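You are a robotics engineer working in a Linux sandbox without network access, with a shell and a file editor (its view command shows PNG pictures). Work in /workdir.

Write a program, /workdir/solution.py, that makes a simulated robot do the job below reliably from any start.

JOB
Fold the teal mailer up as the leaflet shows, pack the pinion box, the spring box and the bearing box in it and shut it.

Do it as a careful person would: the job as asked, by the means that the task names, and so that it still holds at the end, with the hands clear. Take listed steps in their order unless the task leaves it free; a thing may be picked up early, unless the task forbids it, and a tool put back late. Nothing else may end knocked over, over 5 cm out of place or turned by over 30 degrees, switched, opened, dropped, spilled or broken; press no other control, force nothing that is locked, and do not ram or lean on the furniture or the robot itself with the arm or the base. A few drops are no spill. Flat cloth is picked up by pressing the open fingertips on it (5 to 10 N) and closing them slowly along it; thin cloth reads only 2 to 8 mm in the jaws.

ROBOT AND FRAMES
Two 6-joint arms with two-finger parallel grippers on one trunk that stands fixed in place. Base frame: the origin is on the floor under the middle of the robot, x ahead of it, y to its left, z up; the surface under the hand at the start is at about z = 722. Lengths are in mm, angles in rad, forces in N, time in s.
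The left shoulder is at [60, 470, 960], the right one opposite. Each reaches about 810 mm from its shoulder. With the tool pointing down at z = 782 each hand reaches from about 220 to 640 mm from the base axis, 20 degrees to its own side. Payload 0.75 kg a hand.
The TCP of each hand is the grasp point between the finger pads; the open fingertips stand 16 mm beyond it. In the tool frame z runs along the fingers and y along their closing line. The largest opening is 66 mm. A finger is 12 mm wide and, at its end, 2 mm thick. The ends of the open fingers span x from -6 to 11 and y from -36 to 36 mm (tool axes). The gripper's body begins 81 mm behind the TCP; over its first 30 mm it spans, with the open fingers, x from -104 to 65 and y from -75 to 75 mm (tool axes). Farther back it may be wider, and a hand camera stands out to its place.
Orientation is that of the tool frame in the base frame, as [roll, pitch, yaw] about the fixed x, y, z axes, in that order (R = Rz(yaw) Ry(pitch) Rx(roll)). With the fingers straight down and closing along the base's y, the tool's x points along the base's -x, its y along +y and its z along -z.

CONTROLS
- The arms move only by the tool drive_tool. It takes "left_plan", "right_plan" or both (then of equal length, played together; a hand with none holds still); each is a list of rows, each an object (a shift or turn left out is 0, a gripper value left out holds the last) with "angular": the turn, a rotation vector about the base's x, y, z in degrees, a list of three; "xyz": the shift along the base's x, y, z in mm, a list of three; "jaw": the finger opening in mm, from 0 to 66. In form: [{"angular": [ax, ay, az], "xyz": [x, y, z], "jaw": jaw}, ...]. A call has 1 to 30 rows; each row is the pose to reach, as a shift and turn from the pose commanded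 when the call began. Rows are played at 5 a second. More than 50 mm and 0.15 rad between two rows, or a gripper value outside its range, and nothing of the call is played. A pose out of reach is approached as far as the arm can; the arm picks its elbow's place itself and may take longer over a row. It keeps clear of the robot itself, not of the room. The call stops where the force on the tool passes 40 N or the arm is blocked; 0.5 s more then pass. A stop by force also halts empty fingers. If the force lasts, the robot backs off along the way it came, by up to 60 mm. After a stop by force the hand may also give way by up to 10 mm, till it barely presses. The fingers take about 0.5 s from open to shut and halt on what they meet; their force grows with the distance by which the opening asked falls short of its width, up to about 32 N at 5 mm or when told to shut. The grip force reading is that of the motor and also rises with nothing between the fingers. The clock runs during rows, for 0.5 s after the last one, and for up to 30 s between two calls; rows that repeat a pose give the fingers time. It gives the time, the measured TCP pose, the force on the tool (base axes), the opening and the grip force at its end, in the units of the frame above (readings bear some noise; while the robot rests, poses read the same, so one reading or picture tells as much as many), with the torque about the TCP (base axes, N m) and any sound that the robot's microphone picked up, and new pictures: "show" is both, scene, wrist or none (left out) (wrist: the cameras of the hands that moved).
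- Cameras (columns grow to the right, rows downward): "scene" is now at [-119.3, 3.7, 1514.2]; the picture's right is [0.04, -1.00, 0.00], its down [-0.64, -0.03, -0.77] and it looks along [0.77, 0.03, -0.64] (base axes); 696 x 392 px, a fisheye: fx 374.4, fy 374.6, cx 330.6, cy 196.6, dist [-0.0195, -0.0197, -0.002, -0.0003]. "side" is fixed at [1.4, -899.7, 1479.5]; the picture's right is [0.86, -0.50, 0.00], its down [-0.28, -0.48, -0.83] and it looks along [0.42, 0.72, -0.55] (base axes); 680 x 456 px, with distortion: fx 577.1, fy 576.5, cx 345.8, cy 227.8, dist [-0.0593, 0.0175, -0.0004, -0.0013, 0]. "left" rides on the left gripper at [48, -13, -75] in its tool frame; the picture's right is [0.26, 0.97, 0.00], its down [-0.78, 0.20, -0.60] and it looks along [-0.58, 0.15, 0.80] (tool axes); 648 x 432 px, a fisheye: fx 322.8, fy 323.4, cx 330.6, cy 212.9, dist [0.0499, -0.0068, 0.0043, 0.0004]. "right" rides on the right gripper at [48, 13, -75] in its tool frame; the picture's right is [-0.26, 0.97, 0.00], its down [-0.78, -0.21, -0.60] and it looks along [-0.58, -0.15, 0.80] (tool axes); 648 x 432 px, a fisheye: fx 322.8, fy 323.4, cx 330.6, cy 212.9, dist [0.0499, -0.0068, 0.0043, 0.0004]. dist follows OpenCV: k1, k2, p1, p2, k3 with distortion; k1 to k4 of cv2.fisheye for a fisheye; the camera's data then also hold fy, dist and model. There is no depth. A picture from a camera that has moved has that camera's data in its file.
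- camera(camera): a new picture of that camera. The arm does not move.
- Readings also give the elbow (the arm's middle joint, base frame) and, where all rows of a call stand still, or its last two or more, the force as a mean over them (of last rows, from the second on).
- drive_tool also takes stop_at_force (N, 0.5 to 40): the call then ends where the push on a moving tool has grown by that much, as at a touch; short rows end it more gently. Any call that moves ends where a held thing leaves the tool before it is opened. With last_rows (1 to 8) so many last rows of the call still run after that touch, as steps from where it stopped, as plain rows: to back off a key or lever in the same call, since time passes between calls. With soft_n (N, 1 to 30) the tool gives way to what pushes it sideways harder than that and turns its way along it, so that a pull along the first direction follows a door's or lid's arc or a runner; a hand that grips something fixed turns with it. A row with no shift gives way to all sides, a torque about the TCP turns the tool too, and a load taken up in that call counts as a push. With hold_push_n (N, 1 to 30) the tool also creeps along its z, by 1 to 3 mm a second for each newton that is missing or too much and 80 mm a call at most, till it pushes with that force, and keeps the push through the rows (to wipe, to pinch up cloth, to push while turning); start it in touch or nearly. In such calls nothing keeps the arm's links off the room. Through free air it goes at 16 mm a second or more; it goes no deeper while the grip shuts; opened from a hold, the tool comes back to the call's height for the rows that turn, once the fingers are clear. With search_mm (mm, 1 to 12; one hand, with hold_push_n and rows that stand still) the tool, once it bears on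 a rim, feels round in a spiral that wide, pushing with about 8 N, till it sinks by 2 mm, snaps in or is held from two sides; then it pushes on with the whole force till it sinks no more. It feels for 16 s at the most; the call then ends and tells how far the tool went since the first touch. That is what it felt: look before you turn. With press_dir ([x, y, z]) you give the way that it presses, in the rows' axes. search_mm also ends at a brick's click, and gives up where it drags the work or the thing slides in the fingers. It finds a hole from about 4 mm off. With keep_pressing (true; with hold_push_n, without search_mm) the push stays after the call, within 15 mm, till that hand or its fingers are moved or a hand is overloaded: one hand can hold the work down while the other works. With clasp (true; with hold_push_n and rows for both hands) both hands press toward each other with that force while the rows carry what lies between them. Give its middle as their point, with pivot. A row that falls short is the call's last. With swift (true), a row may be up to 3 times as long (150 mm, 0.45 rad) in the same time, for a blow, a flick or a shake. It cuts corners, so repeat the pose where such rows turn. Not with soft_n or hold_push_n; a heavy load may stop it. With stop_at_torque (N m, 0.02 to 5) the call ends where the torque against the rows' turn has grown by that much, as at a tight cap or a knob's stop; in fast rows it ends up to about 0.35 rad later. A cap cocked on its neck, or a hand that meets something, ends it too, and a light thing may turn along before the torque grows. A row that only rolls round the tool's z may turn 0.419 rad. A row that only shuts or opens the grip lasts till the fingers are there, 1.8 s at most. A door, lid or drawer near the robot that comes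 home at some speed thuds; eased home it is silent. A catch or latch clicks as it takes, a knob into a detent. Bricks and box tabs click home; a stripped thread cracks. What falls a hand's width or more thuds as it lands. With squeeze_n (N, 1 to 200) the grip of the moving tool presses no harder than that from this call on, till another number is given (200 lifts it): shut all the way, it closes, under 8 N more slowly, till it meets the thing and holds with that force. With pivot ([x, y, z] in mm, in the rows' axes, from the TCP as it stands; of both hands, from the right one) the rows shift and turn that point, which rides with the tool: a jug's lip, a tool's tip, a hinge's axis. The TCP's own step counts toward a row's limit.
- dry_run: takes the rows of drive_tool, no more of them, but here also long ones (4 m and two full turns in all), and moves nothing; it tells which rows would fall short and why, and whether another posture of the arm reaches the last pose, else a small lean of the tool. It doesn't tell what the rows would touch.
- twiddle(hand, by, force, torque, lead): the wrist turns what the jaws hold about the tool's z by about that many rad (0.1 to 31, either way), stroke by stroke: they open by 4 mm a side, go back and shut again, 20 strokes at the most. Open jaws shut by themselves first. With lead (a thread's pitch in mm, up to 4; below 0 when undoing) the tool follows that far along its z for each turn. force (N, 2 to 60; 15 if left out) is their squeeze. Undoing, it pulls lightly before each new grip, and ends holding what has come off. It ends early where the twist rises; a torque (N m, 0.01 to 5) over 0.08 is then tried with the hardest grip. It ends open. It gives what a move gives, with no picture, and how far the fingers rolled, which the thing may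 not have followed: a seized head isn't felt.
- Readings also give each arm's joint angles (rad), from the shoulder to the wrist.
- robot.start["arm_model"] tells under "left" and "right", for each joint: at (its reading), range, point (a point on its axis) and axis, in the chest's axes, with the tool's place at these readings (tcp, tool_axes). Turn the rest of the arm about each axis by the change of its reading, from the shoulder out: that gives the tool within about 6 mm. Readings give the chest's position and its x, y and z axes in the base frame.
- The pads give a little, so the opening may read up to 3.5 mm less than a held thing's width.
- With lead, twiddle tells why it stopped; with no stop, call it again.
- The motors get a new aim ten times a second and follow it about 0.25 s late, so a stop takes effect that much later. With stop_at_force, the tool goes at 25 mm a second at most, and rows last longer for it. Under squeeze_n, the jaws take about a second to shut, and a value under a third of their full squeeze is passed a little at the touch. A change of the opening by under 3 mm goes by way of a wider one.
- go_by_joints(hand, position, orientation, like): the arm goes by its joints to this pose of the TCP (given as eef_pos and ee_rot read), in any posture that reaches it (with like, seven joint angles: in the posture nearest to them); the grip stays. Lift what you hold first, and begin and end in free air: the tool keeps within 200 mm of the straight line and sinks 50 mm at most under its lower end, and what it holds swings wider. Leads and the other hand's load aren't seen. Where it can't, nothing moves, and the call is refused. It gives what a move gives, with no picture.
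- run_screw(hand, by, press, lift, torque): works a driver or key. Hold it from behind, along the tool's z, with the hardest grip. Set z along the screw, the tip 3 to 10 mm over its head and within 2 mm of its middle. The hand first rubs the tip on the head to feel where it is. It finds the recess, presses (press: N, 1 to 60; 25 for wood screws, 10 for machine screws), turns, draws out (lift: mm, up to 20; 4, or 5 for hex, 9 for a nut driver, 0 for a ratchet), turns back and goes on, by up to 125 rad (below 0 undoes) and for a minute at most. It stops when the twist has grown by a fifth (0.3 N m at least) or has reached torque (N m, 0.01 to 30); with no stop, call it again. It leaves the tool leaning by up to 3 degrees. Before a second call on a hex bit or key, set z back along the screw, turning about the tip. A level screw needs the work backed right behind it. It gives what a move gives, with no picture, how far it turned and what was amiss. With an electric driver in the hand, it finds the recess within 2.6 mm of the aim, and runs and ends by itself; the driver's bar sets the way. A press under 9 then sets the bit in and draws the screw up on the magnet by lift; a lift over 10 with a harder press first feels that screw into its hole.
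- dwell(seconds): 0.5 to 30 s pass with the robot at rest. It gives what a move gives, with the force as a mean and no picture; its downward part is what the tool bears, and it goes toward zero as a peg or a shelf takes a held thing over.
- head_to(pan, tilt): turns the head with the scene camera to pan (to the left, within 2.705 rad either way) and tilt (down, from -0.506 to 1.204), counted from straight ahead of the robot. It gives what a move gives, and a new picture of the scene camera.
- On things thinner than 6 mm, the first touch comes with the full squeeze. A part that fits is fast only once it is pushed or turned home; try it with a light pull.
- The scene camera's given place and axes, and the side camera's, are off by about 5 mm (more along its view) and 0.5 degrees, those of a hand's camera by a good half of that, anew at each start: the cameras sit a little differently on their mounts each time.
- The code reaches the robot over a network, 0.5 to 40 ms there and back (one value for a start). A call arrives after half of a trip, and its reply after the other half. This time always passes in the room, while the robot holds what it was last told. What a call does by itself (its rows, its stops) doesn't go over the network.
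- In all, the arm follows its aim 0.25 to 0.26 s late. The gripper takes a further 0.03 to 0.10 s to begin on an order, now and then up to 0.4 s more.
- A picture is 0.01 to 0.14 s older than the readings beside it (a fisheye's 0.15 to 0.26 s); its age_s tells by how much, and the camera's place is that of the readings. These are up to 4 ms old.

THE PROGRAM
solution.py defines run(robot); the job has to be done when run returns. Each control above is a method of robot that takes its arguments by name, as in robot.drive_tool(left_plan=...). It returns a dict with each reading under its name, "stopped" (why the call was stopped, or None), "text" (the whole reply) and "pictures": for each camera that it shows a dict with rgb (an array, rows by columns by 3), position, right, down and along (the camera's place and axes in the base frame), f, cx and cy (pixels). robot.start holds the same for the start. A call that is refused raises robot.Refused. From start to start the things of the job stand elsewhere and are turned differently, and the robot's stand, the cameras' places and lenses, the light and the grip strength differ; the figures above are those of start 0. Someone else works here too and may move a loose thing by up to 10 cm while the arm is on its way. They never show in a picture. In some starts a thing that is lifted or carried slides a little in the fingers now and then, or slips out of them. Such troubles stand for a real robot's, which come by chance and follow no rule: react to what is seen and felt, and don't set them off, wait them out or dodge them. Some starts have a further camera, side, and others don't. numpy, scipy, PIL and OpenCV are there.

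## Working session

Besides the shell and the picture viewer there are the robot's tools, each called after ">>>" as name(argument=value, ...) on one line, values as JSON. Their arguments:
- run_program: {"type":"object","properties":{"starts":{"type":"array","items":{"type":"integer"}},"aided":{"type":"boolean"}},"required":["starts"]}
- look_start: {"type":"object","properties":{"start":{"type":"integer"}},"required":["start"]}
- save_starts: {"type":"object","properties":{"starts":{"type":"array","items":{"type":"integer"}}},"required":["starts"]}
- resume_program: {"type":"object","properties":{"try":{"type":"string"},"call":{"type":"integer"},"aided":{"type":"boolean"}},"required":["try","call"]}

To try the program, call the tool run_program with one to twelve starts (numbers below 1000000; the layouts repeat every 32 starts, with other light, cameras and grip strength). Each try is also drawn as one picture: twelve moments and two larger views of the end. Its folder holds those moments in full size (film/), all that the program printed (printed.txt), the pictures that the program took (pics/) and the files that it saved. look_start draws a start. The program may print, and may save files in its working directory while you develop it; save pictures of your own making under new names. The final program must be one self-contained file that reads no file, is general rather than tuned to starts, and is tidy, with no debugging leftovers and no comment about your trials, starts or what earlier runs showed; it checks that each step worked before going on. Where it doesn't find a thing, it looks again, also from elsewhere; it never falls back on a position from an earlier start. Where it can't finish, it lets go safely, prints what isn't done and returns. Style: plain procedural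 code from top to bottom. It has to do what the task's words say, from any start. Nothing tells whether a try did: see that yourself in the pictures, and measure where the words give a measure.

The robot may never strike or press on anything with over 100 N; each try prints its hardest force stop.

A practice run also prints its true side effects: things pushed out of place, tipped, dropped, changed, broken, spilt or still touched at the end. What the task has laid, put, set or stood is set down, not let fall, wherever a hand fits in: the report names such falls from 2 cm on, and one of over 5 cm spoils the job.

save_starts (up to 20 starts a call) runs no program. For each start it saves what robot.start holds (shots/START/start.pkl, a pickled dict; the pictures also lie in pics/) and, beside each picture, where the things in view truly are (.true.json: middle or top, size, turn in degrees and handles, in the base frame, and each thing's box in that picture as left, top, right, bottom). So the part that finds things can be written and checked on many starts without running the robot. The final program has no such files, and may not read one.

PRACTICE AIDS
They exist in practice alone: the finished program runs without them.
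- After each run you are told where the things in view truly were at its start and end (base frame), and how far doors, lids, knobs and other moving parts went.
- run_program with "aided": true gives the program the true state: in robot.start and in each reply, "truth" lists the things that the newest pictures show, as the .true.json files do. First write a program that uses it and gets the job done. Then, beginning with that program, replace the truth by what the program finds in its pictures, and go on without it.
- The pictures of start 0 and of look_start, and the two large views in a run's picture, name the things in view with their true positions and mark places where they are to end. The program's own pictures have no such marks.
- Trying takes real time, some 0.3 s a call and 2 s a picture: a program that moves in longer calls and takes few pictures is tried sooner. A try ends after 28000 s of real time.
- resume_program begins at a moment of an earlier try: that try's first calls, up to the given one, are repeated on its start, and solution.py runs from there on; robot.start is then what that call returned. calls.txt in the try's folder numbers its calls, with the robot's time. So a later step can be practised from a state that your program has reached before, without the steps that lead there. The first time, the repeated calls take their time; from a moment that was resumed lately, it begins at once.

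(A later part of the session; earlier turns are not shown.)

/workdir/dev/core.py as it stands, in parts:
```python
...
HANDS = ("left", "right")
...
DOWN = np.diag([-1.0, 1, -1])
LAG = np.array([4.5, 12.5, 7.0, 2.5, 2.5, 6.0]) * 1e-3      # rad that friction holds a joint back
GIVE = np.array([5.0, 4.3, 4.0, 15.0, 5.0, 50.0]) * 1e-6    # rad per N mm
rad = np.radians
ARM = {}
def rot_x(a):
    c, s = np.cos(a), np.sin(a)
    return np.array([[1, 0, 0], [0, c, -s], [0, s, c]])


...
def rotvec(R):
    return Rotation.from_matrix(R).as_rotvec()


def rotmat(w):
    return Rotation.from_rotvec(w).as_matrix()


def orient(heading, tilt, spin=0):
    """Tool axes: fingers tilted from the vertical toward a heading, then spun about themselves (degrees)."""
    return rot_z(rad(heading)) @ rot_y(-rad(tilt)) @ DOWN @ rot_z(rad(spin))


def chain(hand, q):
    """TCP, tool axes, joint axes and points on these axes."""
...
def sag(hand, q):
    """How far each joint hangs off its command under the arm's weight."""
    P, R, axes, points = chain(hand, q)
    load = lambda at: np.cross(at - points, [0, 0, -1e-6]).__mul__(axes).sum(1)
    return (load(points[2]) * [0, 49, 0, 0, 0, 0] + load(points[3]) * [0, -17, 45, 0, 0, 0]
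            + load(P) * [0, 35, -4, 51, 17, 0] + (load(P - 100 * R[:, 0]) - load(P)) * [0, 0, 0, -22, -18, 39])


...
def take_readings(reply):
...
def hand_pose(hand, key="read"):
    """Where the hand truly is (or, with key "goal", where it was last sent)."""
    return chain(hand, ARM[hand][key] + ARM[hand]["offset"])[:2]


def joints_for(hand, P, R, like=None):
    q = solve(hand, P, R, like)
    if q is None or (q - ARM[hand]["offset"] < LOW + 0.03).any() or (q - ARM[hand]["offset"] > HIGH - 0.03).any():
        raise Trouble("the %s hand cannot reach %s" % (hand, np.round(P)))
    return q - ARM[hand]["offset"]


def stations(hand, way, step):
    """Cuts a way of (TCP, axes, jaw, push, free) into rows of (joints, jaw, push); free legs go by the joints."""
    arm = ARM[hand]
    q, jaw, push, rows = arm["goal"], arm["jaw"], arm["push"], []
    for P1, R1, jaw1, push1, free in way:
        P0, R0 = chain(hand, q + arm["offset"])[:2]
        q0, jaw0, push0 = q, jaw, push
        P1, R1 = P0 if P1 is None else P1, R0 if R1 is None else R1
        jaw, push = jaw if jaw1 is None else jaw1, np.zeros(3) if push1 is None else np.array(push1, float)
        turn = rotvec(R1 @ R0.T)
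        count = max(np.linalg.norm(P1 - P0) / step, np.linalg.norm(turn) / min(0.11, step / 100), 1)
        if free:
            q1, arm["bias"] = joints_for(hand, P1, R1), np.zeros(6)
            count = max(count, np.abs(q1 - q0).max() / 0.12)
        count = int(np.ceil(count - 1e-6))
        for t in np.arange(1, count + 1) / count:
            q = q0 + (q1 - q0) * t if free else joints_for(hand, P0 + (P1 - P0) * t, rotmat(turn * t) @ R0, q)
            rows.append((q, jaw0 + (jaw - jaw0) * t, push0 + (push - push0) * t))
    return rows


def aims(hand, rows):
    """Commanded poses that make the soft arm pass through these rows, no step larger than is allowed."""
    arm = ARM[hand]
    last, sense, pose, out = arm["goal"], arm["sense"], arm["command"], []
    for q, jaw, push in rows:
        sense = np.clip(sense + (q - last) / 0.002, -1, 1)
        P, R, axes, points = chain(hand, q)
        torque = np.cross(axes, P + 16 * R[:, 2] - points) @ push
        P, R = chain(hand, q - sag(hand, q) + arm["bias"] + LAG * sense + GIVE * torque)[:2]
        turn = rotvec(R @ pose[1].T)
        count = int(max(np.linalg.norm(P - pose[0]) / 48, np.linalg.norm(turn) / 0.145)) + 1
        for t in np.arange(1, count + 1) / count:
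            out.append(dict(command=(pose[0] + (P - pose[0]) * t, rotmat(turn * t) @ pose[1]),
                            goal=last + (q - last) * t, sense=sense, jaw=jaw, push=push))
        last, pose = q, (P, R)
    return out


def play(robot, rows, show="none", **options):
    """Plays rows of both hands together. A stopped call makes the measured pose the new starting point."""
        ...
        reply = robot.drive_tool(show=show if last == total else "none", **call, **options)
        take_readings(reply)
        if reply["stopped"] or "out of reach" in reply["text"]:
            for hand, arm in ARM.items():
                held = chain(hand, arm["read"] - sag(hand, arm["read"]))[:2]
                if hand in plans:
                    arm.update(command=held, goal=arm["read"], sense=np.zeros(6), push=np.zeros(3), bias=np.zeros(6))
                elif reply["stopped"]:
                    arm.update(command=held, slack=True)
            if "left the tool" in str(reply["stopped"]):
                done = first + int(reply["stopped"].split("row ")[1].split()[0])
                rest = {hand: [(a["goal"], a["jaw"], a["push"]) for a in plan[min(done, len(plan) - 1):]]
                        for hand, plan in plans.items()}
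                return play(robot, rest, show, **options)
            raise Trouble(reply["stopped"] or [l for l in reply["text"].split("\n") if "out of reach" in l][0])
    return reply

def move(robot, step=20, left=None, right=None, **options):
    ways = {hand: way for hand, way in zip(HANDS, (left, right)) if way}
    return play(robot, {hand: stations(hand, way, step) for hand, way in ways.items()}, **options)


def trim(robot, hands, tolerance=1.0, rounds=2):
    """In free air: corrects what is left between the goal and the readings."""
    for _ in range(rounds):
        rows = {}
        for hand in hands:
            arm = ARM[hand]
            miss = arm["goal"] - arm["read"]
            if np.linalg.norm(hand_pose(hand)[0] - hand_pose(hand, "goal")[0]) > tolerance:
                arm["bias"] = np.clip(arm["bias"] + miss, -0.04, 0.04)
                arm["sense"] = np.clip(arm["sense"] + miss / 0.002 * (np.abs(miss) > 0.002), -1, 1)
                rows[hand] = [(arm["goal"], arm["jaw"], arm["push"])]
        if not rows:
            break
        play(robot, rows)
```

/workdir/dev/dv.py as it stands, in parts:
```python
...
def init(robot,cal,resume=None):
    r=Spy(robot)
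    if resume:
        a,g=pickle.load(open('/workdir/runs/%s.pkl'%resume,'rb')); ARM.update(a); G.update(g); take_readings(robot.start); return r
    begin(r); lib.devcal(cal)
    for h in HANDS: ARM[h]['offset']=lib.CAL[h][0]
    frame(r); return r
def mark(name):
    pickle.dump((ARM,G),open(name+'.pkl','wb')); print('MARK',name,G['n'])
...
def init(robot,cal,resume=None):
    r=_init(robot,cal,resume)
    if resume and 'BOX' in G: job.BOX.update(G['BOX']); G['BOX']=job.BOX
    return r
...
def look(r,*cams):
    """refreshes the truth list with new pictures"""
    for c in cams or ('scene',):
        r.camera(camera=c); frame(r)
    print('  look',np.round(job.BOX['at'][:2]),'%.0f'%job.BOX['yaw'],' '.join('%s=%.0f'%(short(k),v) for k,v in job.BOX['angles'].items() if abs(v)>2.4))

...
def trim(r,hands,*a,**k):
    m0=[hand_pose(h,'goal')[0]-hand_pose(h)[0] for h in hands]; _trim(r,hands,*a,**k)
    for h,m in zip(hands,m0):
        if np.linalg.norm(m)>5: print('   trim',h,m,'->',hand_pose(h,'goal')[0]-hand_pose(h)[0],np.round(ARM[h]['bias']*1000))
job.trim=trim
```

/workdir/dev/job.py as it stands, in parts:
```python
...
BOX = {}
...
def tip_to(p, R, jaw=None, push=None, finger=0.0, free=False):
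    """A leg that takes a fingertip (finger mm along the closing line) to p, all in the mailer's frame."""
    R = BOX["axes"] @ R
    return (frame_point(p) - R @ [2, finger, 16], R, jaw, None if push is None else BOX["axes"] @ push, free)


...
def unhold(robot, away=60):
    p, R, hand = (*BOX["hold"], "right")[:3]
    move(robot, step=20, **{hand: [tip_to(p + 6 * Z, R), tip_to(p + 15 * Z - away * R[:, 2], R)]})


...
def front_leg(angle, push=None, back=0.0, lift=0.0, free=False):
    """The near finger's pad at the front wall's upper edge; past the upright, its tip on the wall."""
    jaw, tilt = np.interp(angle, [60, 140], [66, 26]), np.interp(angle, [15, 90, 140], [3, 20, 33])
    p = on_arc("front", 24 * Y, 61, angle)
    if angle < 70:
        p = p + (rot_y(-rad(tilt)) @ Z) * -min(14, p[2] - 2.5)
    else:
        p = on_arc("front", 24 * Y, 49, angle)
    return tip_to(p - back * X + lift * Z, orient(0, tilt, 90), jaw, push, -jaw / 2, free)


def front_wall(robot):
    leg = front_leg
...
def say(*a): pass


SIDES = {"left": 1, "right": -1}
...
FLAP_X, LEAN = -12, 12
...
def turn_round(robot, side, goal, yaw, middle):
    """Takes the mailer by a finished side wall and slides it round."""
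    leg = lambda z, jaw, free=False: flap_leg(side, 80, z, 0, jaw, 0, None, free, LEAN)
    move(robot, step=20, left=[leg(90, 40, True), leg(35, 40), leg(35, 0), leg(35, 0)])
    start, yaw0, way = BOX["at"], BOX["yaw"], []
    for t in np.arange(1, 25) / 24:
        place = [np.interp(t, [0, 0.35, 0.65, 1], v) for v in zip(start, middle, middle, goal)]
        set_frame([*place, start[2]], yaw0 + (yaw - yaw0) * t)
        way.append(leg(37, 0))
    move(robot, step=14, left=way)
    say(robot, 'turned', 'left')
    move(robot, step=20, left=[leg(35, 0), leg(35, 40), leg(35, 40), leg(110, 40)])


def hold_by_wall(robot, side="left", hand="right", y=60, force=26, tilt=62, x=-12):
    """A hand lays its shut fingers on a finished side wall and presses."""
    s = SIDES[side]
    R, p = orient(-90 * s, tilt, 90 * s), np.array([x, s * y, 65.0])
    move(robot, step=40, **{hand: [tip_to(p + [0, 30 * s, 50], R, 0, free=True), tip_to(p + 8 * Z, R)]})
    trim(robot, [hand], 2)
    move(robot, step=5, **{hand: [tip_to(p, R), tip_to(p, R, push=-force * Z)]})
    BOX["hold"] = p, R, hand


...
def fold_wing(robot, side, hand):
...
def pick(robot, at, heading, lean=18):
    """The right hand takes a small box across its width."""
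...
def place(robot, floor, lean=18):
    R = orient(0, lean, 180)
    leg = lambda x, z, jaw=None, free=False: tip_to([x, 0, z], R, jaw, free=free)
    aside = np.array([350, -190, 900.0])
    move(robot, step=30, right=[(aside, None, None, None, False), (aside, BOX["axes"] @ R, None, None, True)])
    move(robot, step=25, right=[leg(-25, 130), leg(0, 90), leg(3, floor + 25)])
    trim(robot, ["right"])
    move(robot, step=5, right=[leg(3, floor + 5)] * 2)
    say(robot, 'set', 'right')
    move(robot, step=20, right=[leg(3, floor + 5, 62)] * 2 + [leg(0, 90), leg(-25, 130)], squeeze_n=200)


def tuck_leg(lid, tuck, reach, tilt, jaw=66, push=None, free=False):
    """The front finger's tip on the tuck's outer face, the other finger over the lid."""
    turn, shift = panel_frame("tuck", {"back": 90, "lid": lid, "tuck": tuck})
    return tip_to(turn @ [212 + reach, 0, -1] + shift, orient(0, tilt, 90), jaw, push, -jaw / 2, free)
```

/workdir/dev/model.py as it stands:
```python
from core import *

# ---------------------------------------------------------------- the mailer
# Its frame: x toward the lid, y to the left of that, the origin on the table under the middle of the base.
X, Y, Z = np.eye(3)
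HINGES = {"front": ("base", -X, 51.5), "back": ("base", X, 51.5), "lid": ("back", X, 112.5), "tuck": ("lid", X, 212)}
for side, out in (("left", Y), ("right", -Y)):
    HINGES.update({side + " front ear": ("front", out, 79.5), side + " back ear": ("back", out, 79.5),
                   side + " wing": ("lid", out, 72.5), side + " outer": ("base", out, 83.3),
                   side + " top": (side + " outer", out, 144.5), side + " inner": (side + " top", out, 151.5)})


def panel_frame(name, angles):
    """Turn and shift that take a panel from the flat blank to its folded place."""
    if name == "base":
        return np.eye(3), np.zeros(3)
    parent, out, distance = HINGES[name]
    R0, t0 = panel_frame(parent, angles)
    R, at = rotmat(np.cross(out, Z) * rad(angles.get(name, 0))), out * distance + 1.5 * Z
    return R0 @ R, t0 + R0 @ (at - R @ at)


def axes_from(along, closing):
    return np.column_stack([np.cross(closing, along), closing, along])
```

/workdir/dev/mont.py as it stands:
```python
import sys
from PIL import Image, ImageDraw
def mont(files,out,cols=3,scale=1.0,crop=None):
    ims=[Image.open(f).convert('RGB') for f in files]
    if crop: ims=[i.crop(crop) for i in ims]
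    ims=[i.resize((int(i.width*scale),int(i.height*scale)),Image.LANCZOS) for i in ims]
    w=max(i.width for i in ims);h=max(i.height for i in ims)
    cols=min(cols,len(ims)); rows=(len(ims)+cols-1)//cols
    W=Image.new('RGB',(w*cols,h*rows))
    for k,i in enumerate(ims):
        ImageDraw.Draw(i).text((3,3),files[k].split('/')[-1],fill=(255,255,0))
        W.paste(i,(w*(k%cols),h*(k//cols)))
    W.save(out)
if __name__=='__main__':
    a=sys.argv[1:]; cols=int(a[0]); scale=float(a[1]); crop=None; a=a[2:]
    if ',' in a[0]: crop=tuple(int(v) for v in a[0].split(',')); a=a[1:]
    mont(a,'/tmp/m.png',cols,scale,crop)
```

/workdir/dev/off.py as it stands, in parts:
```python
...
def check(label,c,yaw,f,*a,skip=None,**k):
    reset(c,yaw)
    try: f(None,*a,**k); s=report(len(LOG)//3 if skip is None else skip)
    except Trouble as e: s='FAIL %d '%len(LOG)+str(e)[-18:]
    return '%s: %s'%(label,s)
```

```bash
cd /workdir; python3 - <<'E'
s=open('dev/job.py').read()
s=s.replace("""    aside = np.array([350, -190, 900.0])
    move(robot, step=30, right=[(aside, None, None, None, False), (aside, BOX["axes"] @ R, None, None, True)])
""","").replace("leg(-25, 130), leg(0, 90), leg(3, floor + 25)","leg(-60, 125), leg(-5, 95), leg(3, floor + 25)").replace("[leg(0, 90), leg(-25, 130)]","[leg(-5, 95), leg(-90, 135)]")
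s=s.replace("tilt=62, x=-12","tilt=62, x=-20")
s+='''

def shut_lid(robot):
    leg = tuck_leg
    move(robot, step=40, left=[tip_to([60, 110, 240], orient(0, 0, 90), 66, free=True), tip_to([115, 0, 235], orient(0, 0, 90)), leg(-13, 0, 30, 0)])
    trim(robot, ["left"], 2)
    for st in ((0,0,30,0),(15,2,30,0),(30,5,30,0),(45,8,30,0),(60,10,30,0),(72,20,32,8),(68,42,38,25),(60,70,42,34),(53,95,42,34),(50,114,42,32),(55,113,40,20,56),(64,108,30,12,52),(75,101,18,2,50),(88,92,-3,-6,50)):
        move(robot, step=10, left=[leg(*st)]); say(robot, str(st), 'left')
'''
open('dev/job.py','w').write(s)
import sys; sys.path.insert(0,'dev')
from off import *
from job import *
print(check('turn',(396,107),176,turn_round,'right',(360,85),90,(375,100),skip=12))
print(check('turn',(360,85),90,turn_round,'left',(392,80),0,(375,85),skip=12))
for c in ((360,60),(360,90)):
    print(c,check('pack',c,90,lambda r:(pick(r,[490,-165,734],90),place(r,3)),skip=8))
for c in ((392,60),(392,90)):
    print(c,check('shut',c,0,shut_lid,skip=8))
E
cat > solution.py <<'E'
import sys; sys.path.insert(0,'/workdir/dev')
from dv import *
from job import *
from dv import say, trim
def run(robot):
    r=init(robot,7,'049_start7/f'); h='left'
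    turn_round(r,'right',(360,85),90,(375,100))
    move(r,step=40,left=[(np.array([400.,260,960]),None,66,None,False)]); look(r,'scene')
    for k,(n,at) in enumerate((('pinion box',[329,-163,734]),('spring box',[409,-164,734]),('bearing box',[487,-165,734]))):
        pick(r,at,90); print([round(x) for x in ARM['right']['force']]); place(r,3+16*k); look(r,'right')
        print([(t['name'],t['centre'],t['yaw'],t['tilt']) for t in r.last['truth'] if t['name'].endswith(' box')])
    move(r,step=40,right=[(np.array([350.,-200,950]),orient(60,30,90),0,None,True)]); mark('a')
    turn_round(r,'left',(392,80),0,(375,85))
    move(r,step=40,left=[tip_to([0,200,160],orient(-90,30,0),52,free=True)]); look(r,'side','scene'); mark('b')
E
```

```text
turn: q2 lim0.12 q5 1.14 tab121 deck186 dq0.05
turn: q2 lim0.47 q5 0.64 tab121 deck15 dq0.09
(360, 60) pack: q2 lim0.22 q5 0.77 tab79 deck106 dq0.10
(360, 90) pack: q2 lim0.10 q5 0.77 tab79 deck106 dq0.14
(392, 60) shut: FAIL 0 h [493.  86. 974.]
(392, 90) shut: FAIL 0 h [507.  88. 973.]
```

>>> resume_program(try="049_start7", call=177, aided=true)

```text
start 7: the program ran to its end; ended at 473 s after 45 calls; force stops 0; side effects: spring box was let fall 3 cm into its place; bearing box was let fall 3 cm into its place; picture: runs/050_start7/film.png
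truly, at the start (base frame, mm): teal mailer middle [361.0, 133.0, 723.0], turned -87.0 degrees; pinion box middle [329.0, -163.0, 734.0], turned -90.0 degrees; teal mailer inside top [365.0, 134.0, 725.0], turned -87.0 degrees; spring box middle [409.0, -164.0, 734.0], turned -90.0 degrees; bearing box middle [487.0, -165.0, 734.0], turned -90.0 degrees; order tray middle [409.0, -164.0, 728.0], turned -90.0 degrees; teal mailer right inner wall middle [372.0, -47.0, 723.0], turned to -0.0 degrees (shut 90.0, open 0.0); green club t-shirt middle [417.0, -344.0, 748.0], its own corners (two of the hem, then the upper outer ends) [[523.0, -395.0, 724.0], [429.0, -300.0, 724.0], [426.0, -331.0, 728.0], [461.0, -433.0, 723.0]], the middle of its top edge [351.0, -328.0, 726.0], 22% lying open; teal mailer right wall top middle [370.0, -14.0, 723.0], turned to -0.0 degrees (shut 90.0, open 0.0); teal mailer right outer wall middle [368.0, 20.0, 723.0], turned to -0.0 degrees (shut 90.0, open 0.0); teal mailer front wall middle [280.0, 129.0, 723.0], turned to 0.0 degrees (shut 90.0, open 0.0); teal mailer right back ear middle [448.0, 36.0, 723.0], turned to 0.0 degrees (shut 90.0, open 0.0); teal mailer right front ear middle [287.0, 27.0, 723.0], turned to -0.0 degrees (shut 90.0, open 0.0); teal mailer left front ear middle [275.0, 231.0, 723.0], turned to -0.0 degrees (shut 90.0, open 0.0); teal mailer back wall middle [443.0, 138.0, 723.0], turned to -0.0 degrees (shut 90.0, open 0.0); teal mailer left outer wall middle [355.0, 247.0, 723.0], turned to -0.0 degrees (shut 90.0, open 0.0)
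truly, at the end (base frame, mm): teal mailer middle [327.0, 107.0, 724.0], turned -90.0 degrees; pinion box middle [342.0, -152.0, 734.0], turned -94.0 degrees; teal mailer inside top [331.0, 107.0, 725.0], turned -90.0 degrees; spring box middle [349.0, 99.0, 733.0], turned 180.0 degrees; bearing box middle [352.0, 96.0, 749.0], turned 180.0 degrees; teal mailer left lid wing middle [344.0, 200.0, 819.0], turned to -10.1 degrees (shut 90.0, open 0.0); teal mailer left wall top middle [327.0, 187.0, 784.0], turned to 95.0 degrees (shut 90.0, open 0.0); teal mailer left back ear middle [357.0, 187.0, 753.0], turned to 89.4 degrees (shut 90.0, open 0.0); teal mailer left inner wall middle [327.0, 183.0, 754.0], turned to 84.3 degrees (shut 90.0, open 0.0); teal mailer lid middle [341.0, 107.0, 816.0], turned to 52.2 degrees (shut 90.0, open 0.0); teal mailer tuck flap middle [295.0, 107.0, 873.0], turned to -34.9 degrees (shut 90.0, open 0.0); teal mailer left front ear middle [297.0, 187.0, 754.0], turned to 89.4 degrees (shut 90.0, open 0.0); teal mailer back wall middle [379.0, 106.0, 754.0], turned to 88.7 degrees (shut 90.0, open 0.0); order tray middle [409.0, -162.0, 728.0], turned -91.0 degrees; teal mailer right lid wing middle [345.0, 14.0, 822.0], turned to -20.6 degrees (shut 90.0, open 0.0); teal mailer front wall middle [273.0, 107.0, 754.0], turned to 86.9 degrees (shut 90.0, open 0.0)
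truly, parts that move: teal mailer right inner wall turns from 90 (shut) to 0 (open) degrees: -0 at the start, -0 to 110.2 on the way, 88.1 at the end; teal mailer right wall top turns from 90 (shut) to 0 (open) degrees: -0 at the start, -0 to 98.3 on the way, 91.2 at the end; teal mailer right outer wall turns from 90 (shut) to 0 (open) degrees: -0 at the start, -0 to 90.4 on the way, 89.5 at the end; teal mailer front wall turns from 90 (shut) to 0 (open) degrees: 0 at the start, 0 to 86.9 on the way, 86.9 at the end; teal mailer right back ear turns from 90 (shut) to 0 (open) degrees: 0 at the start, 0 to 89.9 on the way, 89.5 at the end; teal mailer right front ear turns from 90 (shut) to 0 (open) degrees: -0 at the start, -0 to 94.5 on the way, 89.4 at the end; teal mailer left front ear turns from 90 (shut) to 0 (open) degrees: -0 at the start, -0 to 90 on the way, 89.4 at the end; teal mailer back wall turns from 90 (shut) to 0 (open) degrees: -0 at the start, -0 to 91.3 on the way, 88.7 at the end
turned [-16.9 -85.5  46.7] F [-3 -3  1] j9 RWT=92 RFE=89 RIW=88 ROW=90 RBE=90 FW=87 RLW=-15 BW=91 LIW=85 LWT=94 box(-4,-6,0) 
  look [371.  86.] 95 LBE=90 RO=90 RFE=89 RT=91 front=87 LO=90 RI=88 LT=94 back=91 RBE=90 LI=85 RW=-15 LFE=90
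   trim right [ -4.4  -2.5 -14.9] -> [-0.4  4.4  2. ] [-15.  37.  11.  40. -18. -40.]
picked [-243.6   48.2   20.7] F [-2  1 17] j18 RLW=-15 FW=87 LFE=89 BW=91 LIW=85 RWT=91 box(0,0,0) 
[1, 1, -4]
   trim right [-6.4  0.7  6.9] -> [ 0.1 -4.9 -5.1] [ -6.  -5.  40.  36. -40. -21.]
set [ 7.6 -3.1 18.1] F [-15  12   4] j0 BW=91 FW=87 RIW=88 LIW=85 ROW=90 RBE=90 RWT=91 RFE=89 LOW=90 LBE=90 LWT=94 box(0,0,0) 
  look [371.  86.] 95 LBE=90 RO=90 RFE=89 RT=91 front=87 LO=90 RI=88 LT=94 back=91 RBE=90 LI=85 RW=-15 LFE=89
[('pinion box', [355.0, -149.0, 734.0], -90.0, 0), ('spring box', [410.0, -162.0, 734.0], -90.0, 0), ('bearing box', [487.0, -163.0, 734.0], -91.0, 0)]
   trim right [ -4.7  -4.7 -12.9] -> [0.2 2.1 0.7] [-16.  27.  16.  40. -13. -40.]
picked [-256.9  -21.7   11.4] F [0 0 4] j39 RLW=-15 FW=87 RFE=89 BW=91 RWT=91 LFE=89 box(0,0,0) 
[1, -1, -6]
   trim right [-5.3  1.7  2.8] -> [ -4.8  -6.5 -14.1] [ -3. -20.  40.  36. -40. -21.]
set [10.1 -4.3 43.6] F [-3  1  3] j39 BW=91 FW=87 RWT=91 RIW=88 ROW=90 LWT=94 LIW=85 RBE=90 RFE=89 LOW=90 box(0,0,0) 
  look [371.  86.] 95 LBE=90 RO=90 RFE=89 RT=91 front=87 LO=90 RI=88 LT=94 back=91 RBE=90 LI=85 RW=-15 LFE=89
[('pinion box', [342.0, -152.0, 734.0], -94.0, 0), ('spring box', [373.0, 103.0, 733.0], -85.0, 0), ('bearing box', [487.0, -163.0, 734.0], -91.0, 0)]
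   trim right [ -6.3  -2.9 -16.2] -> [ 2.1 -0.   1.9] [-11.  22.  17.  35.  -7. -32.]
picked [-260.8  -94.3   10.3] F [-2  6  3] j35 RLW=-15 FW=87 RFE=89 BW=91 RWT=91 box(0,0,0) 
[1, 0, -6]
set [12.4 -4.7 63.2] F [1 0 2] j35 BW=91 FW=87 RWT=91 RIW=88 LWT=94 ROW=90 RBE=90 LIW=85 RFE=89 LOW=90 box(0,0,0) 
  look [371.  86.] 95 LBE=90 RO=90 RFE=89 RT=91 front=87 LO=90 RI=88 LT=94 back=91 RBE=90 LI=85 RW=-15 LFE=89
[('pinion box', [342.0, -152.0, 734.0], -94.0, 0), ('spring box', [374.0, 103.0, 733.0], -85.0, 0), ('bearing box', [377.0, 103.0, 749.0], -83.0, 0)]
MARK a 216
turned [-10.3  66.4  55.7] F [-8  3 13] j0 LWT=95 LBE=89 BW=89 lid=91 LLW=-25 LIW=84 LOW=90 LFE=89 FW=87 TF=-48 RWT=91 box(-90,23,0) tilt[28]
  look [327. 107.] 0 LBE=89 RO=90 RFE=89 RT=91 front=87 LW=-10 LO=90 RI=88 LT=95 back=89 RBE=90 LI=84 RW=-21 tuck=-35 lid=52 LFE=89
MARK b 222
```

```bash
cd /workdir; python3 - <<'E'
s=open('dev/core.py').read()
s=s.replace("""q - sag(hand, q) + arm["bias"] + LAG * sense + GIVE * torque)[:2]
""","""q - sag(hand, q) + LAG * sense + GIVE * torque)[:2]
        P, R = P + arm["bias"][:3], rotmat(arm["bias"][3:]) @ R
""")
s=s.replace("""            q1, arm["bias"] = joints_for(hand, P1, R1), np.zeros(6)
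""","""            q1 = joints_for(hand, P1, R1)
""")
s=s.replace("""arm.update(command=held, slack=True)""","""arm.update(command=held, bias=np.zeros(6), slack=True)""")
a=s.index('def trim')
s=s[:a]+'''def trim(robot, hands, tolerance=1.2, rounds=3):
    """In free air: corrects what is left between the goal and the readings."""
    for _ in range(rounds):
        rows = {}
        for hand in hands:
            arm = ARM[hand]
            (P0, R0), (P1, R1) = arm["pose"], chain(hand, arm["goal"])[:2]
            miss = np.r_[P1 - P0, rotvec(R1 @ R0.T)]
            if np.linalg.norm(miss * [1, 1, 1, 30, 30, 30]) > tolerance:
                limit = np.array([30, 30, 30, 0.1, 0.1, 0.1])
                arm["bias"] = np.clip(arm["bias"] + miss, -limit, limit)
                joints = arm["goal"] - arm["read"]
                arm["sense"] = np.clip(arm["sense"] + joints / 0.002 * (np.abs(joints) > 0.002), -1, 1)
                rows[hand] = [(arm["goal"], arm["jaw"], arm["push"])]
        if not rows:
            break
        play(robot, rows)
'''
open('dev/core.py','w').write(s)
s=open('dev/dv.py').read()
s=s.replace("np.round(ARM[h]['bias']*1000))","ARM[h]['bias']*[1,1,1,57,57,57])").replace("if np.linalg.norm(m)>5:","if np.linalg.norm(m)>4 or np.linalg.norm(hand_pose(h,'goal')[0]-hand_pose(h)[0])>2:")
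open('dev/dv.py','w').write(s)
s=open('dev/job.py').read()
s=s.replace("""    move(robot, step=20, left=[leg(90, 40, True), leg(35, 40), leg(35, 0), leg(35, 0)])
""","""    above = lambda free: tip_to([FLAP_X, 80 * SIDES[side], 232], orient(-90 * SIDES[side], 10, 90 * SIDES[side]), 40, free=free)
    move(robot, step=30, left=[above(True), leg(150, 40), leg(75, 40)])
    trim(robot, ["left"], 2)
    move(robot, step=20, left=[leg(35, 40), leg(35, 0), leg(35, 0)])
""").replace("leg(35, 40), leg(35, 40), leg(110, 40)])","leg(35, 40), leg(35, 40), leg(110, 40), above(False)])")
s=s.replace("orient(-90 * SIDES[side], 10, 90 * SIDES[side])","orient(-90 * SIDES[side], 0, 90 * SIDES[side])")
s=s.replace("""orient(0, tilt, 90), jaw, push, -jaw / 2, free)


def shut_lid""","""rot_x(-rad(np.interp(lid + tuck, [0, 100], [30, 0]))) @ orient(0, tilt, 90),
                  jaw, push, -jaw / 2, free)


def shut_lid""").replace("turn @ [212 + reach, 0, -1] + shift,","turn @ [212 + reach, 25, -1] + shift,")
s=s.replace("""[tip_to([60, 110, 240], orient(0, 0, 90), 66, free=True), tip_to([115, 0, 235], orient(0, 0, 90)), leg(-13, 0, 30, 0)]""","""[tip_to([110, 170, 210], rot_x(-0.5) @ orient(0, 0, 90), 66, free=True), leg(-15, 0, 30, 0)]""")
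open('dev/job.py','w').write(s)
import sys; sys.path.insert(0,'dev')
from off import *
from job import *
print(check('turn',(396,107),176,turn_round,'right',(360,85),90,(375,100),skip=12))
print(check('turn',(360,85),90,turn_round,'left',(392,80),0,(375,85),skip=12))
for c in ((392,60),(392,90)):
    print(c,check('shut',c,0,shut_lid,skip=8))
E
cat > solution.py <<'E'
import sys; sys.path.insert(0,'/workdir/dev')
from dv import *
from job import *
from dv import say, trim
def run(robot):
    r=init(robot,7,'049_start7/f'); h='left'
    for k in HANDS: ARM[k]['bias']=np.zeros(6)
    turn_round(r,'right',(360,85),90,(375,100))
    move(r,step=40,left=[(np.array([340.,290,975]),DOWN,66,None,True)]); look(r,'scene')
    for k,(n,at) in enumerate((('pinion box',[329,-163,734]),('spring box',[409,-164,734]),('bearing box',[487,-165,734]))):
        pick(r,at,90); print([round(x) for x in ARM['right']['force']]); place(r,3+16*k); look(r,'right')
        print([(t['name'],t['centre'],t['yaw'],t['tilt']) for t in r.last['truth'] if t['name'].endswith(' box')])
    move(r,step=40,right=[(np.array([350.,-200,950]),orient(60,30,90),0,None,True)]); mark('a')
    turn_round(r,'left',(392,80),0,(375,85))
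    move(r,step=40,left=[tip_to([0,200,200],orient(-90,30,0),52,free=True)]); look(r,'side','scene'); mark('b')
E
```

```text
turn: q2 lim0.12 q5 1.14 tab121 deck186 dq0.05
turn: q2 lim0.47 q5 0.64 tab121 deck15 dq0.09
(392, 60) shut: q2 lim0.50 q5 0.78 tab142 deck43 dq0.16
(392, 90) shut: q2 lim0.56 q5 0.72 tab142 deck43 dq0.17
```

>>> resume_program(try="049_start7", call=177, aided=true)

```text
start 7: the program ran to its end; ended at 484 s after 52 calls; force stops 0; side effects: order bearings was dropped, not set down; bearing box was let fall 11 cm into its place; picture: runs/051_start7/film.png
truly, at the start (base frame, mm): teal mailer middle [361.0, 133.0, 723.0], turned -87.0 degrees; pinion box middle [329.0, -163.0, 734.0], turned -90.0 degrees; teal mailer inside top [365.0, 134.0, 725.0], turned -87.0 degrees; spring box middle [409.0, -164.0, 734.0], turned -90.0 degrees; bearing box middle [487.0, -165.0, 734.0], turned -90.0 degrees; order tray middle [409.0, -164.0, 728.0], turned -90.0 degrees; teal mailer right inner wall middle [372.0, -47.0, 723.0], turned to -0.0 degrees (shut 90.0, open 0.0); green club t-shirt middle [417.0, -344.0, 748.0], its own corners (two of the hem, then the upper outer ends) [[523.0, -395.0, 724.0], [429.0, -300.0, 724.0], [426.0, -331.0, 728.0], [461.0, -433.0, 723.0]], the middle of its top edge [351.0, -328.0, 726.0], 22% lying open; teal mailer right wall top middle [370.0, -14.0, 723.0], turned to -0.0 degrees (shut 90.0, open 0.0); teal mailer right outer wall middle [368.0, 20.0, 723.0], turned to -0.0 degrees (shut 90.0, open 0.0); teal mailer front wall middle [280.0, 129.0, 723.0], turned to 0.0 degrees (shut 90.0, open 0.0); teal mailer right back ear middle [448.0, 36.0, 723.0], turned to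 0.0 degrees (shut 90.0, open 0.0); teal mailer right front ear middle [287.0, 27.0, 723.0], turned to -0.0 degrees (shut 90.0, open 0.0); teal mailer left front ear middle [275.0, 231.0, 723.0], turned to -0.0 degrees (shut 90.0, open 0.0); teal mailer back wall middle [443.0, 138.0, 723.0], turned to -0.0 degrees (shut 90.0, open 0.0); teal mailer left outer wall middle [355.0, 247.0, 723.0], turned to -0.0 degrees (shut 90.0, open 0.0)
truly, at the end (base frame, mm): teal mailer middle [391.0, 81.0, 723.0], turned -90.0 degrees; pinion box middle [351.0, -151.0, 734.0], turned -90.0 degrees; teal mailer inside top [395.0, 81.0, 725.0], turned -90.0 degrees; spring box middle [396.0, 80.0, 733.0], turned -179.0 degrees; bearing box middle [511.0, -163.0, 734.0], turned -96.0 degrees; teal mailer left lid wing middle [440.0, 175.0, 834.0], turned to 0.8 degrees (shut 90.0, open 0.0); teal mailer left wall top middle [391.0, 161.0, 784.0], turned to 92.6 degrees (shut 90.0, open 0.0); teal mailer tuck flap middle [437.0, 81.0, 911.0], turned to 1.2 degrees (shut 90.0, open 0.0); teal mailer left outer wall middle [391.0, 164.0, 754.0], turned to 89.5 degrees (shut 90.0, open 0.0); teal mailer left inner wall middle [391.0, 157.0, 755.0], turned to 86.7 degrees (shut 90.0, open 0.0); teal mailer left front ear middle [361.0, 161.0, 754.0], turned to 89.4 degrees (shut 90.0, open 0.0); teal mailer left back ear middle [420.0, 161.0, 752.0], turned to 89.4 degrees (shut 90.0, open 0.0); order tray middle [410.0, -162.0, 728.0], turned -91.0 degrees; teal mailer lid middle [440.0, 81.0, 834.0], turned to 0.8 degrees (shut 90.0, open 0.0); teal mailer right lid wing middle [446.0, -13.0, 835.0], turned to -15.4 degrees (shut 90.0, open 0.0); green club t-shirt middle [417.0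, -344.0, 748.0], its own corners (two of the hem, then the upper outer ends) [[523.0, -395.0, 724.0], [429.0, -300.0, 724.0], [426.0, -331.0, 728.0], [461.0, -433.0, 723.0]], the middle of its top edge [351.0, -328.0, 726.0], 22% lying open
truly, parts that move: teal mailer right inner wall turns from 90 (shut) to 0 (open) degrees: -0 at the start, -0 to 88.2 on the way, 88.1 at the end; teal mailer right wall top turns from 90 (shut) to 0 (open) degrees: -0 at the start, -0 to 92.3 on the way, 91.3 at the end; teal mailer right outer wall turns from 90 (shut) to 0 (open) degrees: -0 at the start, -0 to 90 on the way, 89.5 at the end; teal mailer front wall turns from 90 (shut) to 0 (open) degrees: 0 at the start, 0 to 86.9 on the way, 86.9 at the end; teal mailer right back ear turns from 90 (shut) to 0 (open) degrees: 0 at the start, 0 to 0 on the way, 0 at the end; teal mailer right front ear turns from 90 (shut) to 0 (open) degrees: -0 at the start, -0 to 89.5 on the way, 89.4 at the end; teal mailer left front ear turns from 90 (shut) to 0 (open) degrees: -0 at the start, -0 to 89.5 on the way, 89.4 at the end; teal mailer back wall turns from 90 (shut) to 0 (open) degrees: -0 at the start, -0 to 91.2 on the way, 91.1 at the end
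   trim left [-5.5  4.4 -9.5] -> [-2.3  0.5 -0.3] [-4.9  2.7 -9.7  0.8  0.8 -0. ]
turned [-14.  -80.2  37. ] F [-1 -1  1] j8 RWT=92 RFE=89 RIW=88 ROW=90 FW=87 RLW=-15 BW=91 LIW=85 LWT=94 LFE=89 box(-2,-0,0) tilt[1]
  look [361.  84.] 90 LBE=90 RO=90 RFE=89 RT=91 front=87 LO=90 RI=87 LT=94 back=91 RBE=90 LI=85 RW=-15 LFE=90
   trim right [ -3.1  -2.7 -15. ] -> [-0.8 -0.6 -0.1] [ -3.   -3.  -15.2   0.6   1.4  -0.4]
picked [-237.7   23.    21. ] F [-1  1 15] j9 FW=87 LFE=89 RLW=-15 RFE=89 LIW=85 LOW=90 box(0,0,0) 
[1, 0, -6]
set [ 5.2  0.7 13.4] F [-13   9   4] j0 BW=91 FW=87 LIW=85 RIW=88 LOW=90 LBE=90 ROW=90 LFE=89 LWT=94 RFE=89 RWT=91 box(0,0,0) 
  look [361.  84.] 90 LBE=90 RO=90 RFE=89 RT=91 front=87 LO=90 RI=88 LT=94 back=91 RBE=90 LI=85 RW=-15 LFE=89
[('pinion box', [351.0, -151.0, 734.0], -90.0, 0), ('spring box', [411.0, -162.0, 734.0], -91.0, 0), ('bearing box', [489.0, -162.0, 734.0], -91.0, 0)]
   trim right [-2.8  1.8 -2.3] -> [0.4 0.8 1. ] [ -2.5  -5.1 -14.2   0.3   1.4  -0.4]
picked [-248.1  -51.5    9.8] F [-3  5  3] j39 FW=87 RFE=89 RLW=-15 RIW=88 ROW=90 RWT=91 box(0,0,0) 
[0, 0, -6]
   trim right [-1.8 -0.3 -4.8] -> [-1.   0.2 -0.5] [ -4.4  -5.1 -15.    0.2   1.4  -0.1]
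set [ 2.6  0.1 24.4] F [ 3 -2  1] j39 FW=87 BW=91 LIW=85 RIW=88 LWT=94 LOW=90 RWT=91 ROW=90 LFE=89 RFE=89 LBE=90 box(0,0,0) 
  look [361.  84.] 90 LBE=90 RO=90 RFE=89 RT=91 front=87 LO=90 RI=88 LT=94 back=91 RBE=90 LI=85 RW=-15 LFE=89
[('pinion box', [351.0, -151.0, 734.0], -90.0, 0), ('spring box', [360.0, 89.0, 733.0], -89.0, 0), ('bearing box', [489.0, -162.0, 734.0], -91.0, 0)]
picked [-246.  -129.5   12. ] F [-2  2  3] j35 RFE=89 RLW=-15 FW=87 ROW=90 RIW=88 box(0,0,0) 
   NOTE 215 heard: thud
   NOTE 215 stopped in row 7 (right hand): the held thing left the tool; the commanded pose is now the measured one
[11, 6, -3]
set [ 4.8  0.9 38.2] F [ 2 -1  2] j0 BW=91 FW=87 LIW=85 RIW=88 LWT=94 RWT=91 LOW=90 ROW=90 LBE=90 LFE=89 box(0,0,0) 
  look [361.  84.] 90 LBE=90 RO=90 RFE=89 RT=91 front=87 LO=90 RI=88 LT=94 back=91 RBE=90 LI=85 RW=-15 LFE=89
[('pinion box', [351.0, -151.0, 734.0], -90.0, 0), ('spring box', [360.0, 89.0, 733.0], -89.0, 0), ('bearing box', [511.0, -163.0, 734.0], -96.0, 0)]
MARK a 222
turned [-12.9  81.3  36. ] F [-6  7  3] j8 LWT=94 LFE=90 LIW=87 LOW=90 LBE=90 FW=87 BW=91 RIW=88 RFE=89 box(-1,1,0) tilt[1]
  look [391.  81.] 0 LBE=89 RO=90 RFE=89 RT=91 front=87 LO=90 RI=88 LT=93 back=91 RBE=90 LI=87 RW=-15 LFE=89
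MARK b 229
```

```bash
cd /workdir
cat > solution.py <<'E'
import sys; sys.path.insert(0,'/workdir/dev')
from dv import *
from job import *
from dv import say, trim
def run(robot):
    r=init(robot,7,'051_start7/a'); h='right'
    R = orient(90, 18, 180); at=[351,-151,734]
    leg = lambda z, jaw, free=False: (np.array([*at[:2], z]) - R @ [2, 0, 16], R, jaw, None, free)
    def rep(t): P,Q=hand_pose(h); print(t,P+Q@[2,0,16],np.degrees(rotvec(Q@R.T)),np.round(ARM[h]['read'],2),ARM[h]['force'],ARM[h]['width'],r.last['right_grasp_force'])
    move(r, step=40, right=[leg(at[2] + 70, 66, True), leg(at[2] + 22, 66)]); rep('above'); trim(r,[h]); rep('trim'); look(r,'right')
    for z in (12,4,-4):
        move(r, step=5, right=[leg(at[2] + z, 66)]); rep(z)
    look(r,'right','side')
    move(r, right=[leg(at[2] -4, 0)]*2,squeeze_n=200); rep('shut'); look(r,'right')
    move(r, right=[leg(at[2] +20, 0)]*2); rep('up'); look(r,'right','side')
    print([(t['name'],t['centre'],t['yaw'],t['tilt']) for t in r.last['truth'] if t['name'].endswith(' box')])
E
```

```text
(no output)
```

>>> resume_program(try="051_start7", call=222, aided=true)

```text
start 7: the program ran to its end; ended at 475 s after 15 calls; force stops 0; side effects: order pinions is still touched; picture: runs/052_start7/film.png
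truly, at the start (base frame, mm): teal mailer middle [361.0, 133.0, 723.0], turned -87.0 degrees; pinion box middle [329.0, -163.0, 734.0], turned -90.0 degrees; teal mailer inside top [365.0, 134.0, 725.0], turned -87.0 degrees; spring box middle [409.0, -164.0, 734.0], turned -90.0 degrees; bearing box middle [487.0, -165.0, 734.0], turned -90.0 degrees; order tray middle [409.0, -164.0, 728.0], turned -90.0 degrees; teal mailer right inner wall middle [372.0, -47.0, 723.0], turned to -0.0 degrees (shut 90.0, open 0.0); green club t-shirt middle [417.0, -344.0, 748.0], its own corners (two of the hem, then the upper outer ends) [[523.0, -395.0, 724.0], [429.0, -300.0, 724.0], [426.0, -331.0, 728.0], [461.0, -433.0, 723.0]], the middle of its top edge [351.0, -328.0, 726.0], 22% lying open; teal mailer right wall top middle [370.0, -14.0, 723.0], turned to -0.0 degrees (shut 90.0, open 0.0); teal mailer right outer wall middle [368.0, 20.0, 723.0], turned to -0.0 degrees (shut 90.0, open 0.0); teal mailer front wall middle [280.0, 129.0, 723.0], turned to 0.0 degrees (shut 90.0, open 0.0); teal mailer right back ear middle [448.0, 36.0, 723.0], turned to 0.0 degrees (shut 90.0, open 0.0); teal mailer right front ear middle [287.0, 27.0, 723.0], turned to -0.0 degrees (shut 90.0, open 0.0); teal mailer left front ear middle [275.0, 231.0, 723.0], turned to -0.0 degrees (shut 90.0, open 0.0); teal mailer back wall middle [443.0, 138.0, 723.0], turned to -0.0 degrees (shut 90.0, open 0.0); teal mailer left outer wall middle [355.0, 247.0, 723.0], turned to -0.0 degrees (shut 90.0, open 0.0)
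truly, at the end (base frame, mm): teal mailer middle [361.0, 84.0, 723.0], turned 0.0 degrees; pinion box middle [351.0, -151.0, 751.0], turned -90.0 degrees; teal mailer inside top [361.0, 88.0, 725.0], turned 0.0 degrees; spring box middle [360.0, 89.0, 733.0], turned -89.0 degrees; bearing box middle [359.0, 88.0, 749.0], turned -90.0 degrees; order tray middle [410.0, -162.0, 728.0], turned -91.0 degrees; teal mailer tuck flap middle [361.0, 129.0, 911.0], turned to 1.3 degrees (shut 90.0, open 0.0); teal mailer front wall middle [361.0, 31.0, 754.0], turned to 86.9 degrees (shut 90.0, open 0.0); green club t-shirt middle [417.0, -344.0, 748.0], its own corners (two of the hem, then the upper outer ends) [[523.0, -395.0, 724.0], [429.0, -300.0, 724.0], [426.0, -331.0, 728.0], [461.0, -433.0, 723.0]], the middle of its top edge [351.0, -328.0, 726.0], 22% lying open; teal mailer lid middle [361.0, 132.0, 834.0], turned to 0.9 degrees (shut 90.0, open 0.0); teal mailer left front ear middle [281.0, 53.0, 754.0], turned to 89.4 degrees (shut 90.0, open 0.0); teal mailer left lid wing middle [266.0, 132.0, 834.0], turned to 0.8 degrees (shut 90.0, open 0.0); teal mailer right lid wing middle [454.0, 138.0, 835.0], turned to -15.4 degrees (shut 90.0, open 0.0); teal mailer left inner wall middle [284.0, 84.0, 754.0], turned to 84.8 degrees (shut 90.0, open 0.0); teal mailer left wall top middle [280.0, 84.0, 784.0], turned to 94.5 degrees (shut 90.0, open 0.0); teal mailer left outer wall middle [277.0, 84.0, 754.0], turned to 89.6 degrees (shut 90.0, open 0.0)
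truly, parts that move: teal mailer right inner wall turns from 90 (shut) to 0 (open) degrees: -0 at the start, -0 to 88.2 on the way, 88 at the end; teal mailer right wall top turns from 90 (shut) to 0 (open) degrees: -0 at the start, -0 to 92.3 on the way, 91.3 at the end; teal mailer right outer wall turns from 90 (shut) to 0 (open) degrees: -0 at the start, -0 to 90 on the way, 89.5 at the end; teal mailer front wall turns from 90 (shut) to 0 (open) degrees: 0 at the start, 0 to 86.9 on the way, 86.9 at the end; teal mailer right back ear turns from 90 (shut) to 0 (open) degrees: 0 at the start, 0 to 0 on the way, 0 at the end; teal mailer right front ear turns from 90 (shut) to 0 (open) degrees: -0 at the start, -0 to 89.5 on the way, 89.4 at the end; teal mailer left front ear turns from 90 (shut) to 0 (open) degrees: -0 at the start, -0 to 89.4 on the way, 89.4 at the end; teal mailer back wall turns from 90 (shut) to 0 (open) degrees: -0 at the start, -0 to 91.2 on the way, 91.2 at the end
above [ 349.8 -149.8  763.2] [ 0.3 -0.9  0.1] [0.7 0.5 2.  0.5 0.5 1.8] [2.  0.7 4. ] 65.8 0.0
   trim right [ 1.4 -1.1 -7.2] -> [ 0.2  1.1 -0.1] [ 0.6 -1.9 -8.8 -0.3  0.8 -0.2]
trim [ 350.8 -152.1  756.1] [0.1 0.  0. ] [0.7 0.5 2.  0.5 0.5 1.8] [ 6.9  7.3 -4.5] 65.8 0.0
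  look [361.  84.] 90 LBE=90 RO=90 RFE=89 RT=91 front=87 LO=90 RI=88 LT=94 back=91 RBE=90 LI=85 RW=-15 LFE=89
12 [ 349.5 -154.3  744.8] [-0.3  0.2 -0. ] [0.7 0.5 2.  0.5 0.5 1.8] [-2.1 -0.8  4. ] 65.8 0.1
4 [ 350.5 -152.8  736.9] [ 0.  -0.   0.1] [0.7 0.6 2.  0.5 0.5 1.8] [-2.7 -2.   3.7] 65.8 0.0
-4 [ 350.5 -152.6  730. ] [-0.   0.2 -0. ] [0.7 0.6 2.  0.6 0.5 1.7] [-5.4 -3.   5. ] 65.8 0.2
  look [361.  84.] 90 LBE=90 RO=90 RFE=89 RT=91 front=87 LO=90 RI=88 LT=94 back=91 RBE=90 LI=85 RW=-15 LFE=89
shut [ 352.5 -152.2  729.9] [ 0.1 -0.3 -0.1] [0.7 0.6 2.  0.6 0.4 1.7] [-3.6 -2.2  4.3] 43.0 28.8
  look [361.  84.] 90 LBE=90 RO=90 RFE=89 RT=91 front=87 LO=90 RI=88 LT=94 back=91 RBE=90 LI=85 RW=-15 LFE=89
up [ 350.9 -153.3  754. ] [ 0.1 -0.1 -0.3] [0.7 0.5 2.  0.5 0.5 1.8] [ 5.3  3.7 -5.5] 43.0 28.8
  look [361.  84.] 90 LBE=90 RO=90 RFE=89 RT=91 front=87 LO=90 RI=88 LT=94 back=91 RBE=90 LI=85 RW=-15 LFE=89
[('pinion box', [351.0, -151.0, 751.0], -90.0, 0), ('spring box', [360.0, 89.0, 733.0], -89.0, 0), ('bearing box', [359.0, 88.0, 749.0], -90.0, 0)]
```

```bash
cd /workdir; python3 dev/mont.py 3 0.7 $(ls runs/052_start7/pics/*right.png | tail -4) $(ls runs/052_start7/pics/*side.png | tail -2)
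```

```text
(no output)
```

View /tmp/m.png

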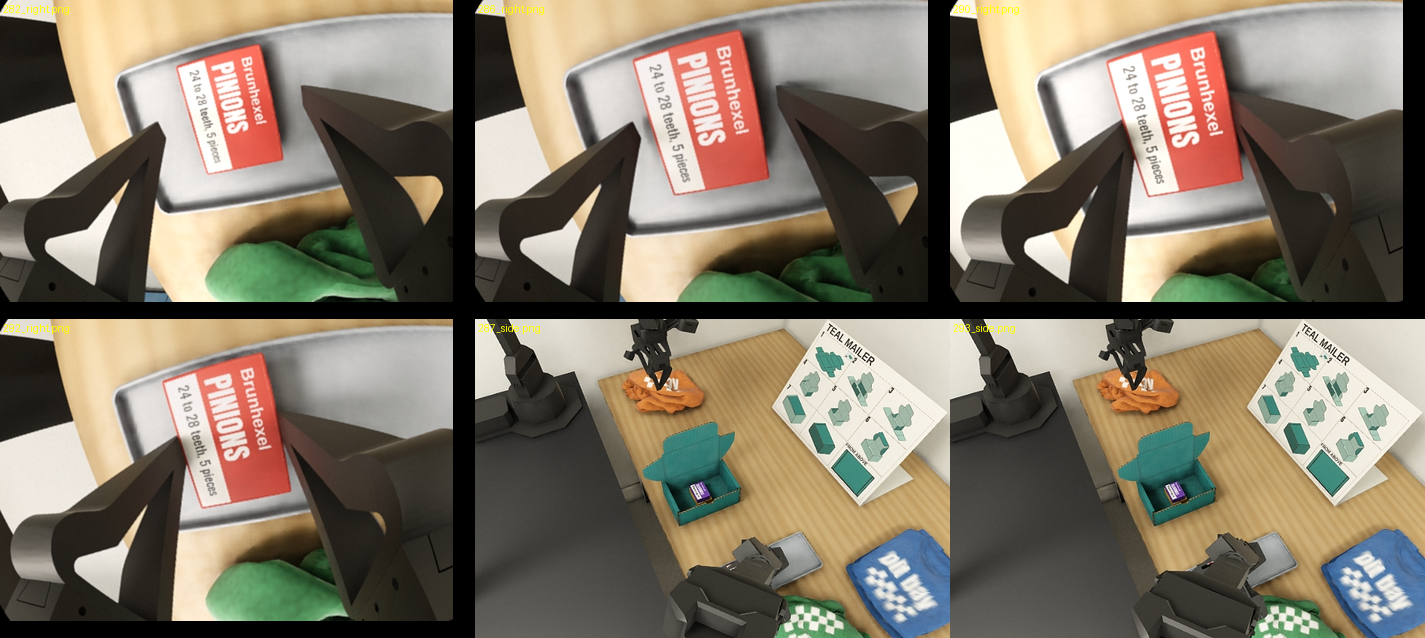

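```bash
cd /workdir
cat > solution.py <<'E'
import sys; sys.path.insert(0,'/workdir/dev')
from dv import *
from job import *
from dv import say, trim
def run(robot):
    r=init(robot,7,'051_start7/b'); h='left'
    for k in HANDS: ARM[k]['bias']=np.zeros(6)
    hold_by_wall(r,'right','right'); say(r,'held')
    fold_wing(r,'left','left'); look(r,'side'); unhold(r); mark('a')
    move(r,step=40,right=[tip_to([0,-200,180],orient(90,50,0),52,free=True)])
    hold_by_wall(r,'left','left'); say(r,'held',h)
    fold_wing(r,'right','right'); look(r,'side'); unhold(r)
    move(r,step=40,left=[tip_to([0,200,200],orient(-90,30,0),66,free=True)]); mark('b')
    hold_by_wall(r,'right','right',y=79,force=20,tilt=60); say(r,'held'); look(r,'side'); mark('c')
    shut_lid(r); look(r,'side')
    move(r,step=10,left=[tip_to([-1,25,120],orient(0,0,90),50,finger=25)]); say(r,'off',h); look(r,'side'); unhold(r)
    take_readings(r.dwell(seconds=10)); look(r,'side')
E
```

```text
(no output)
```

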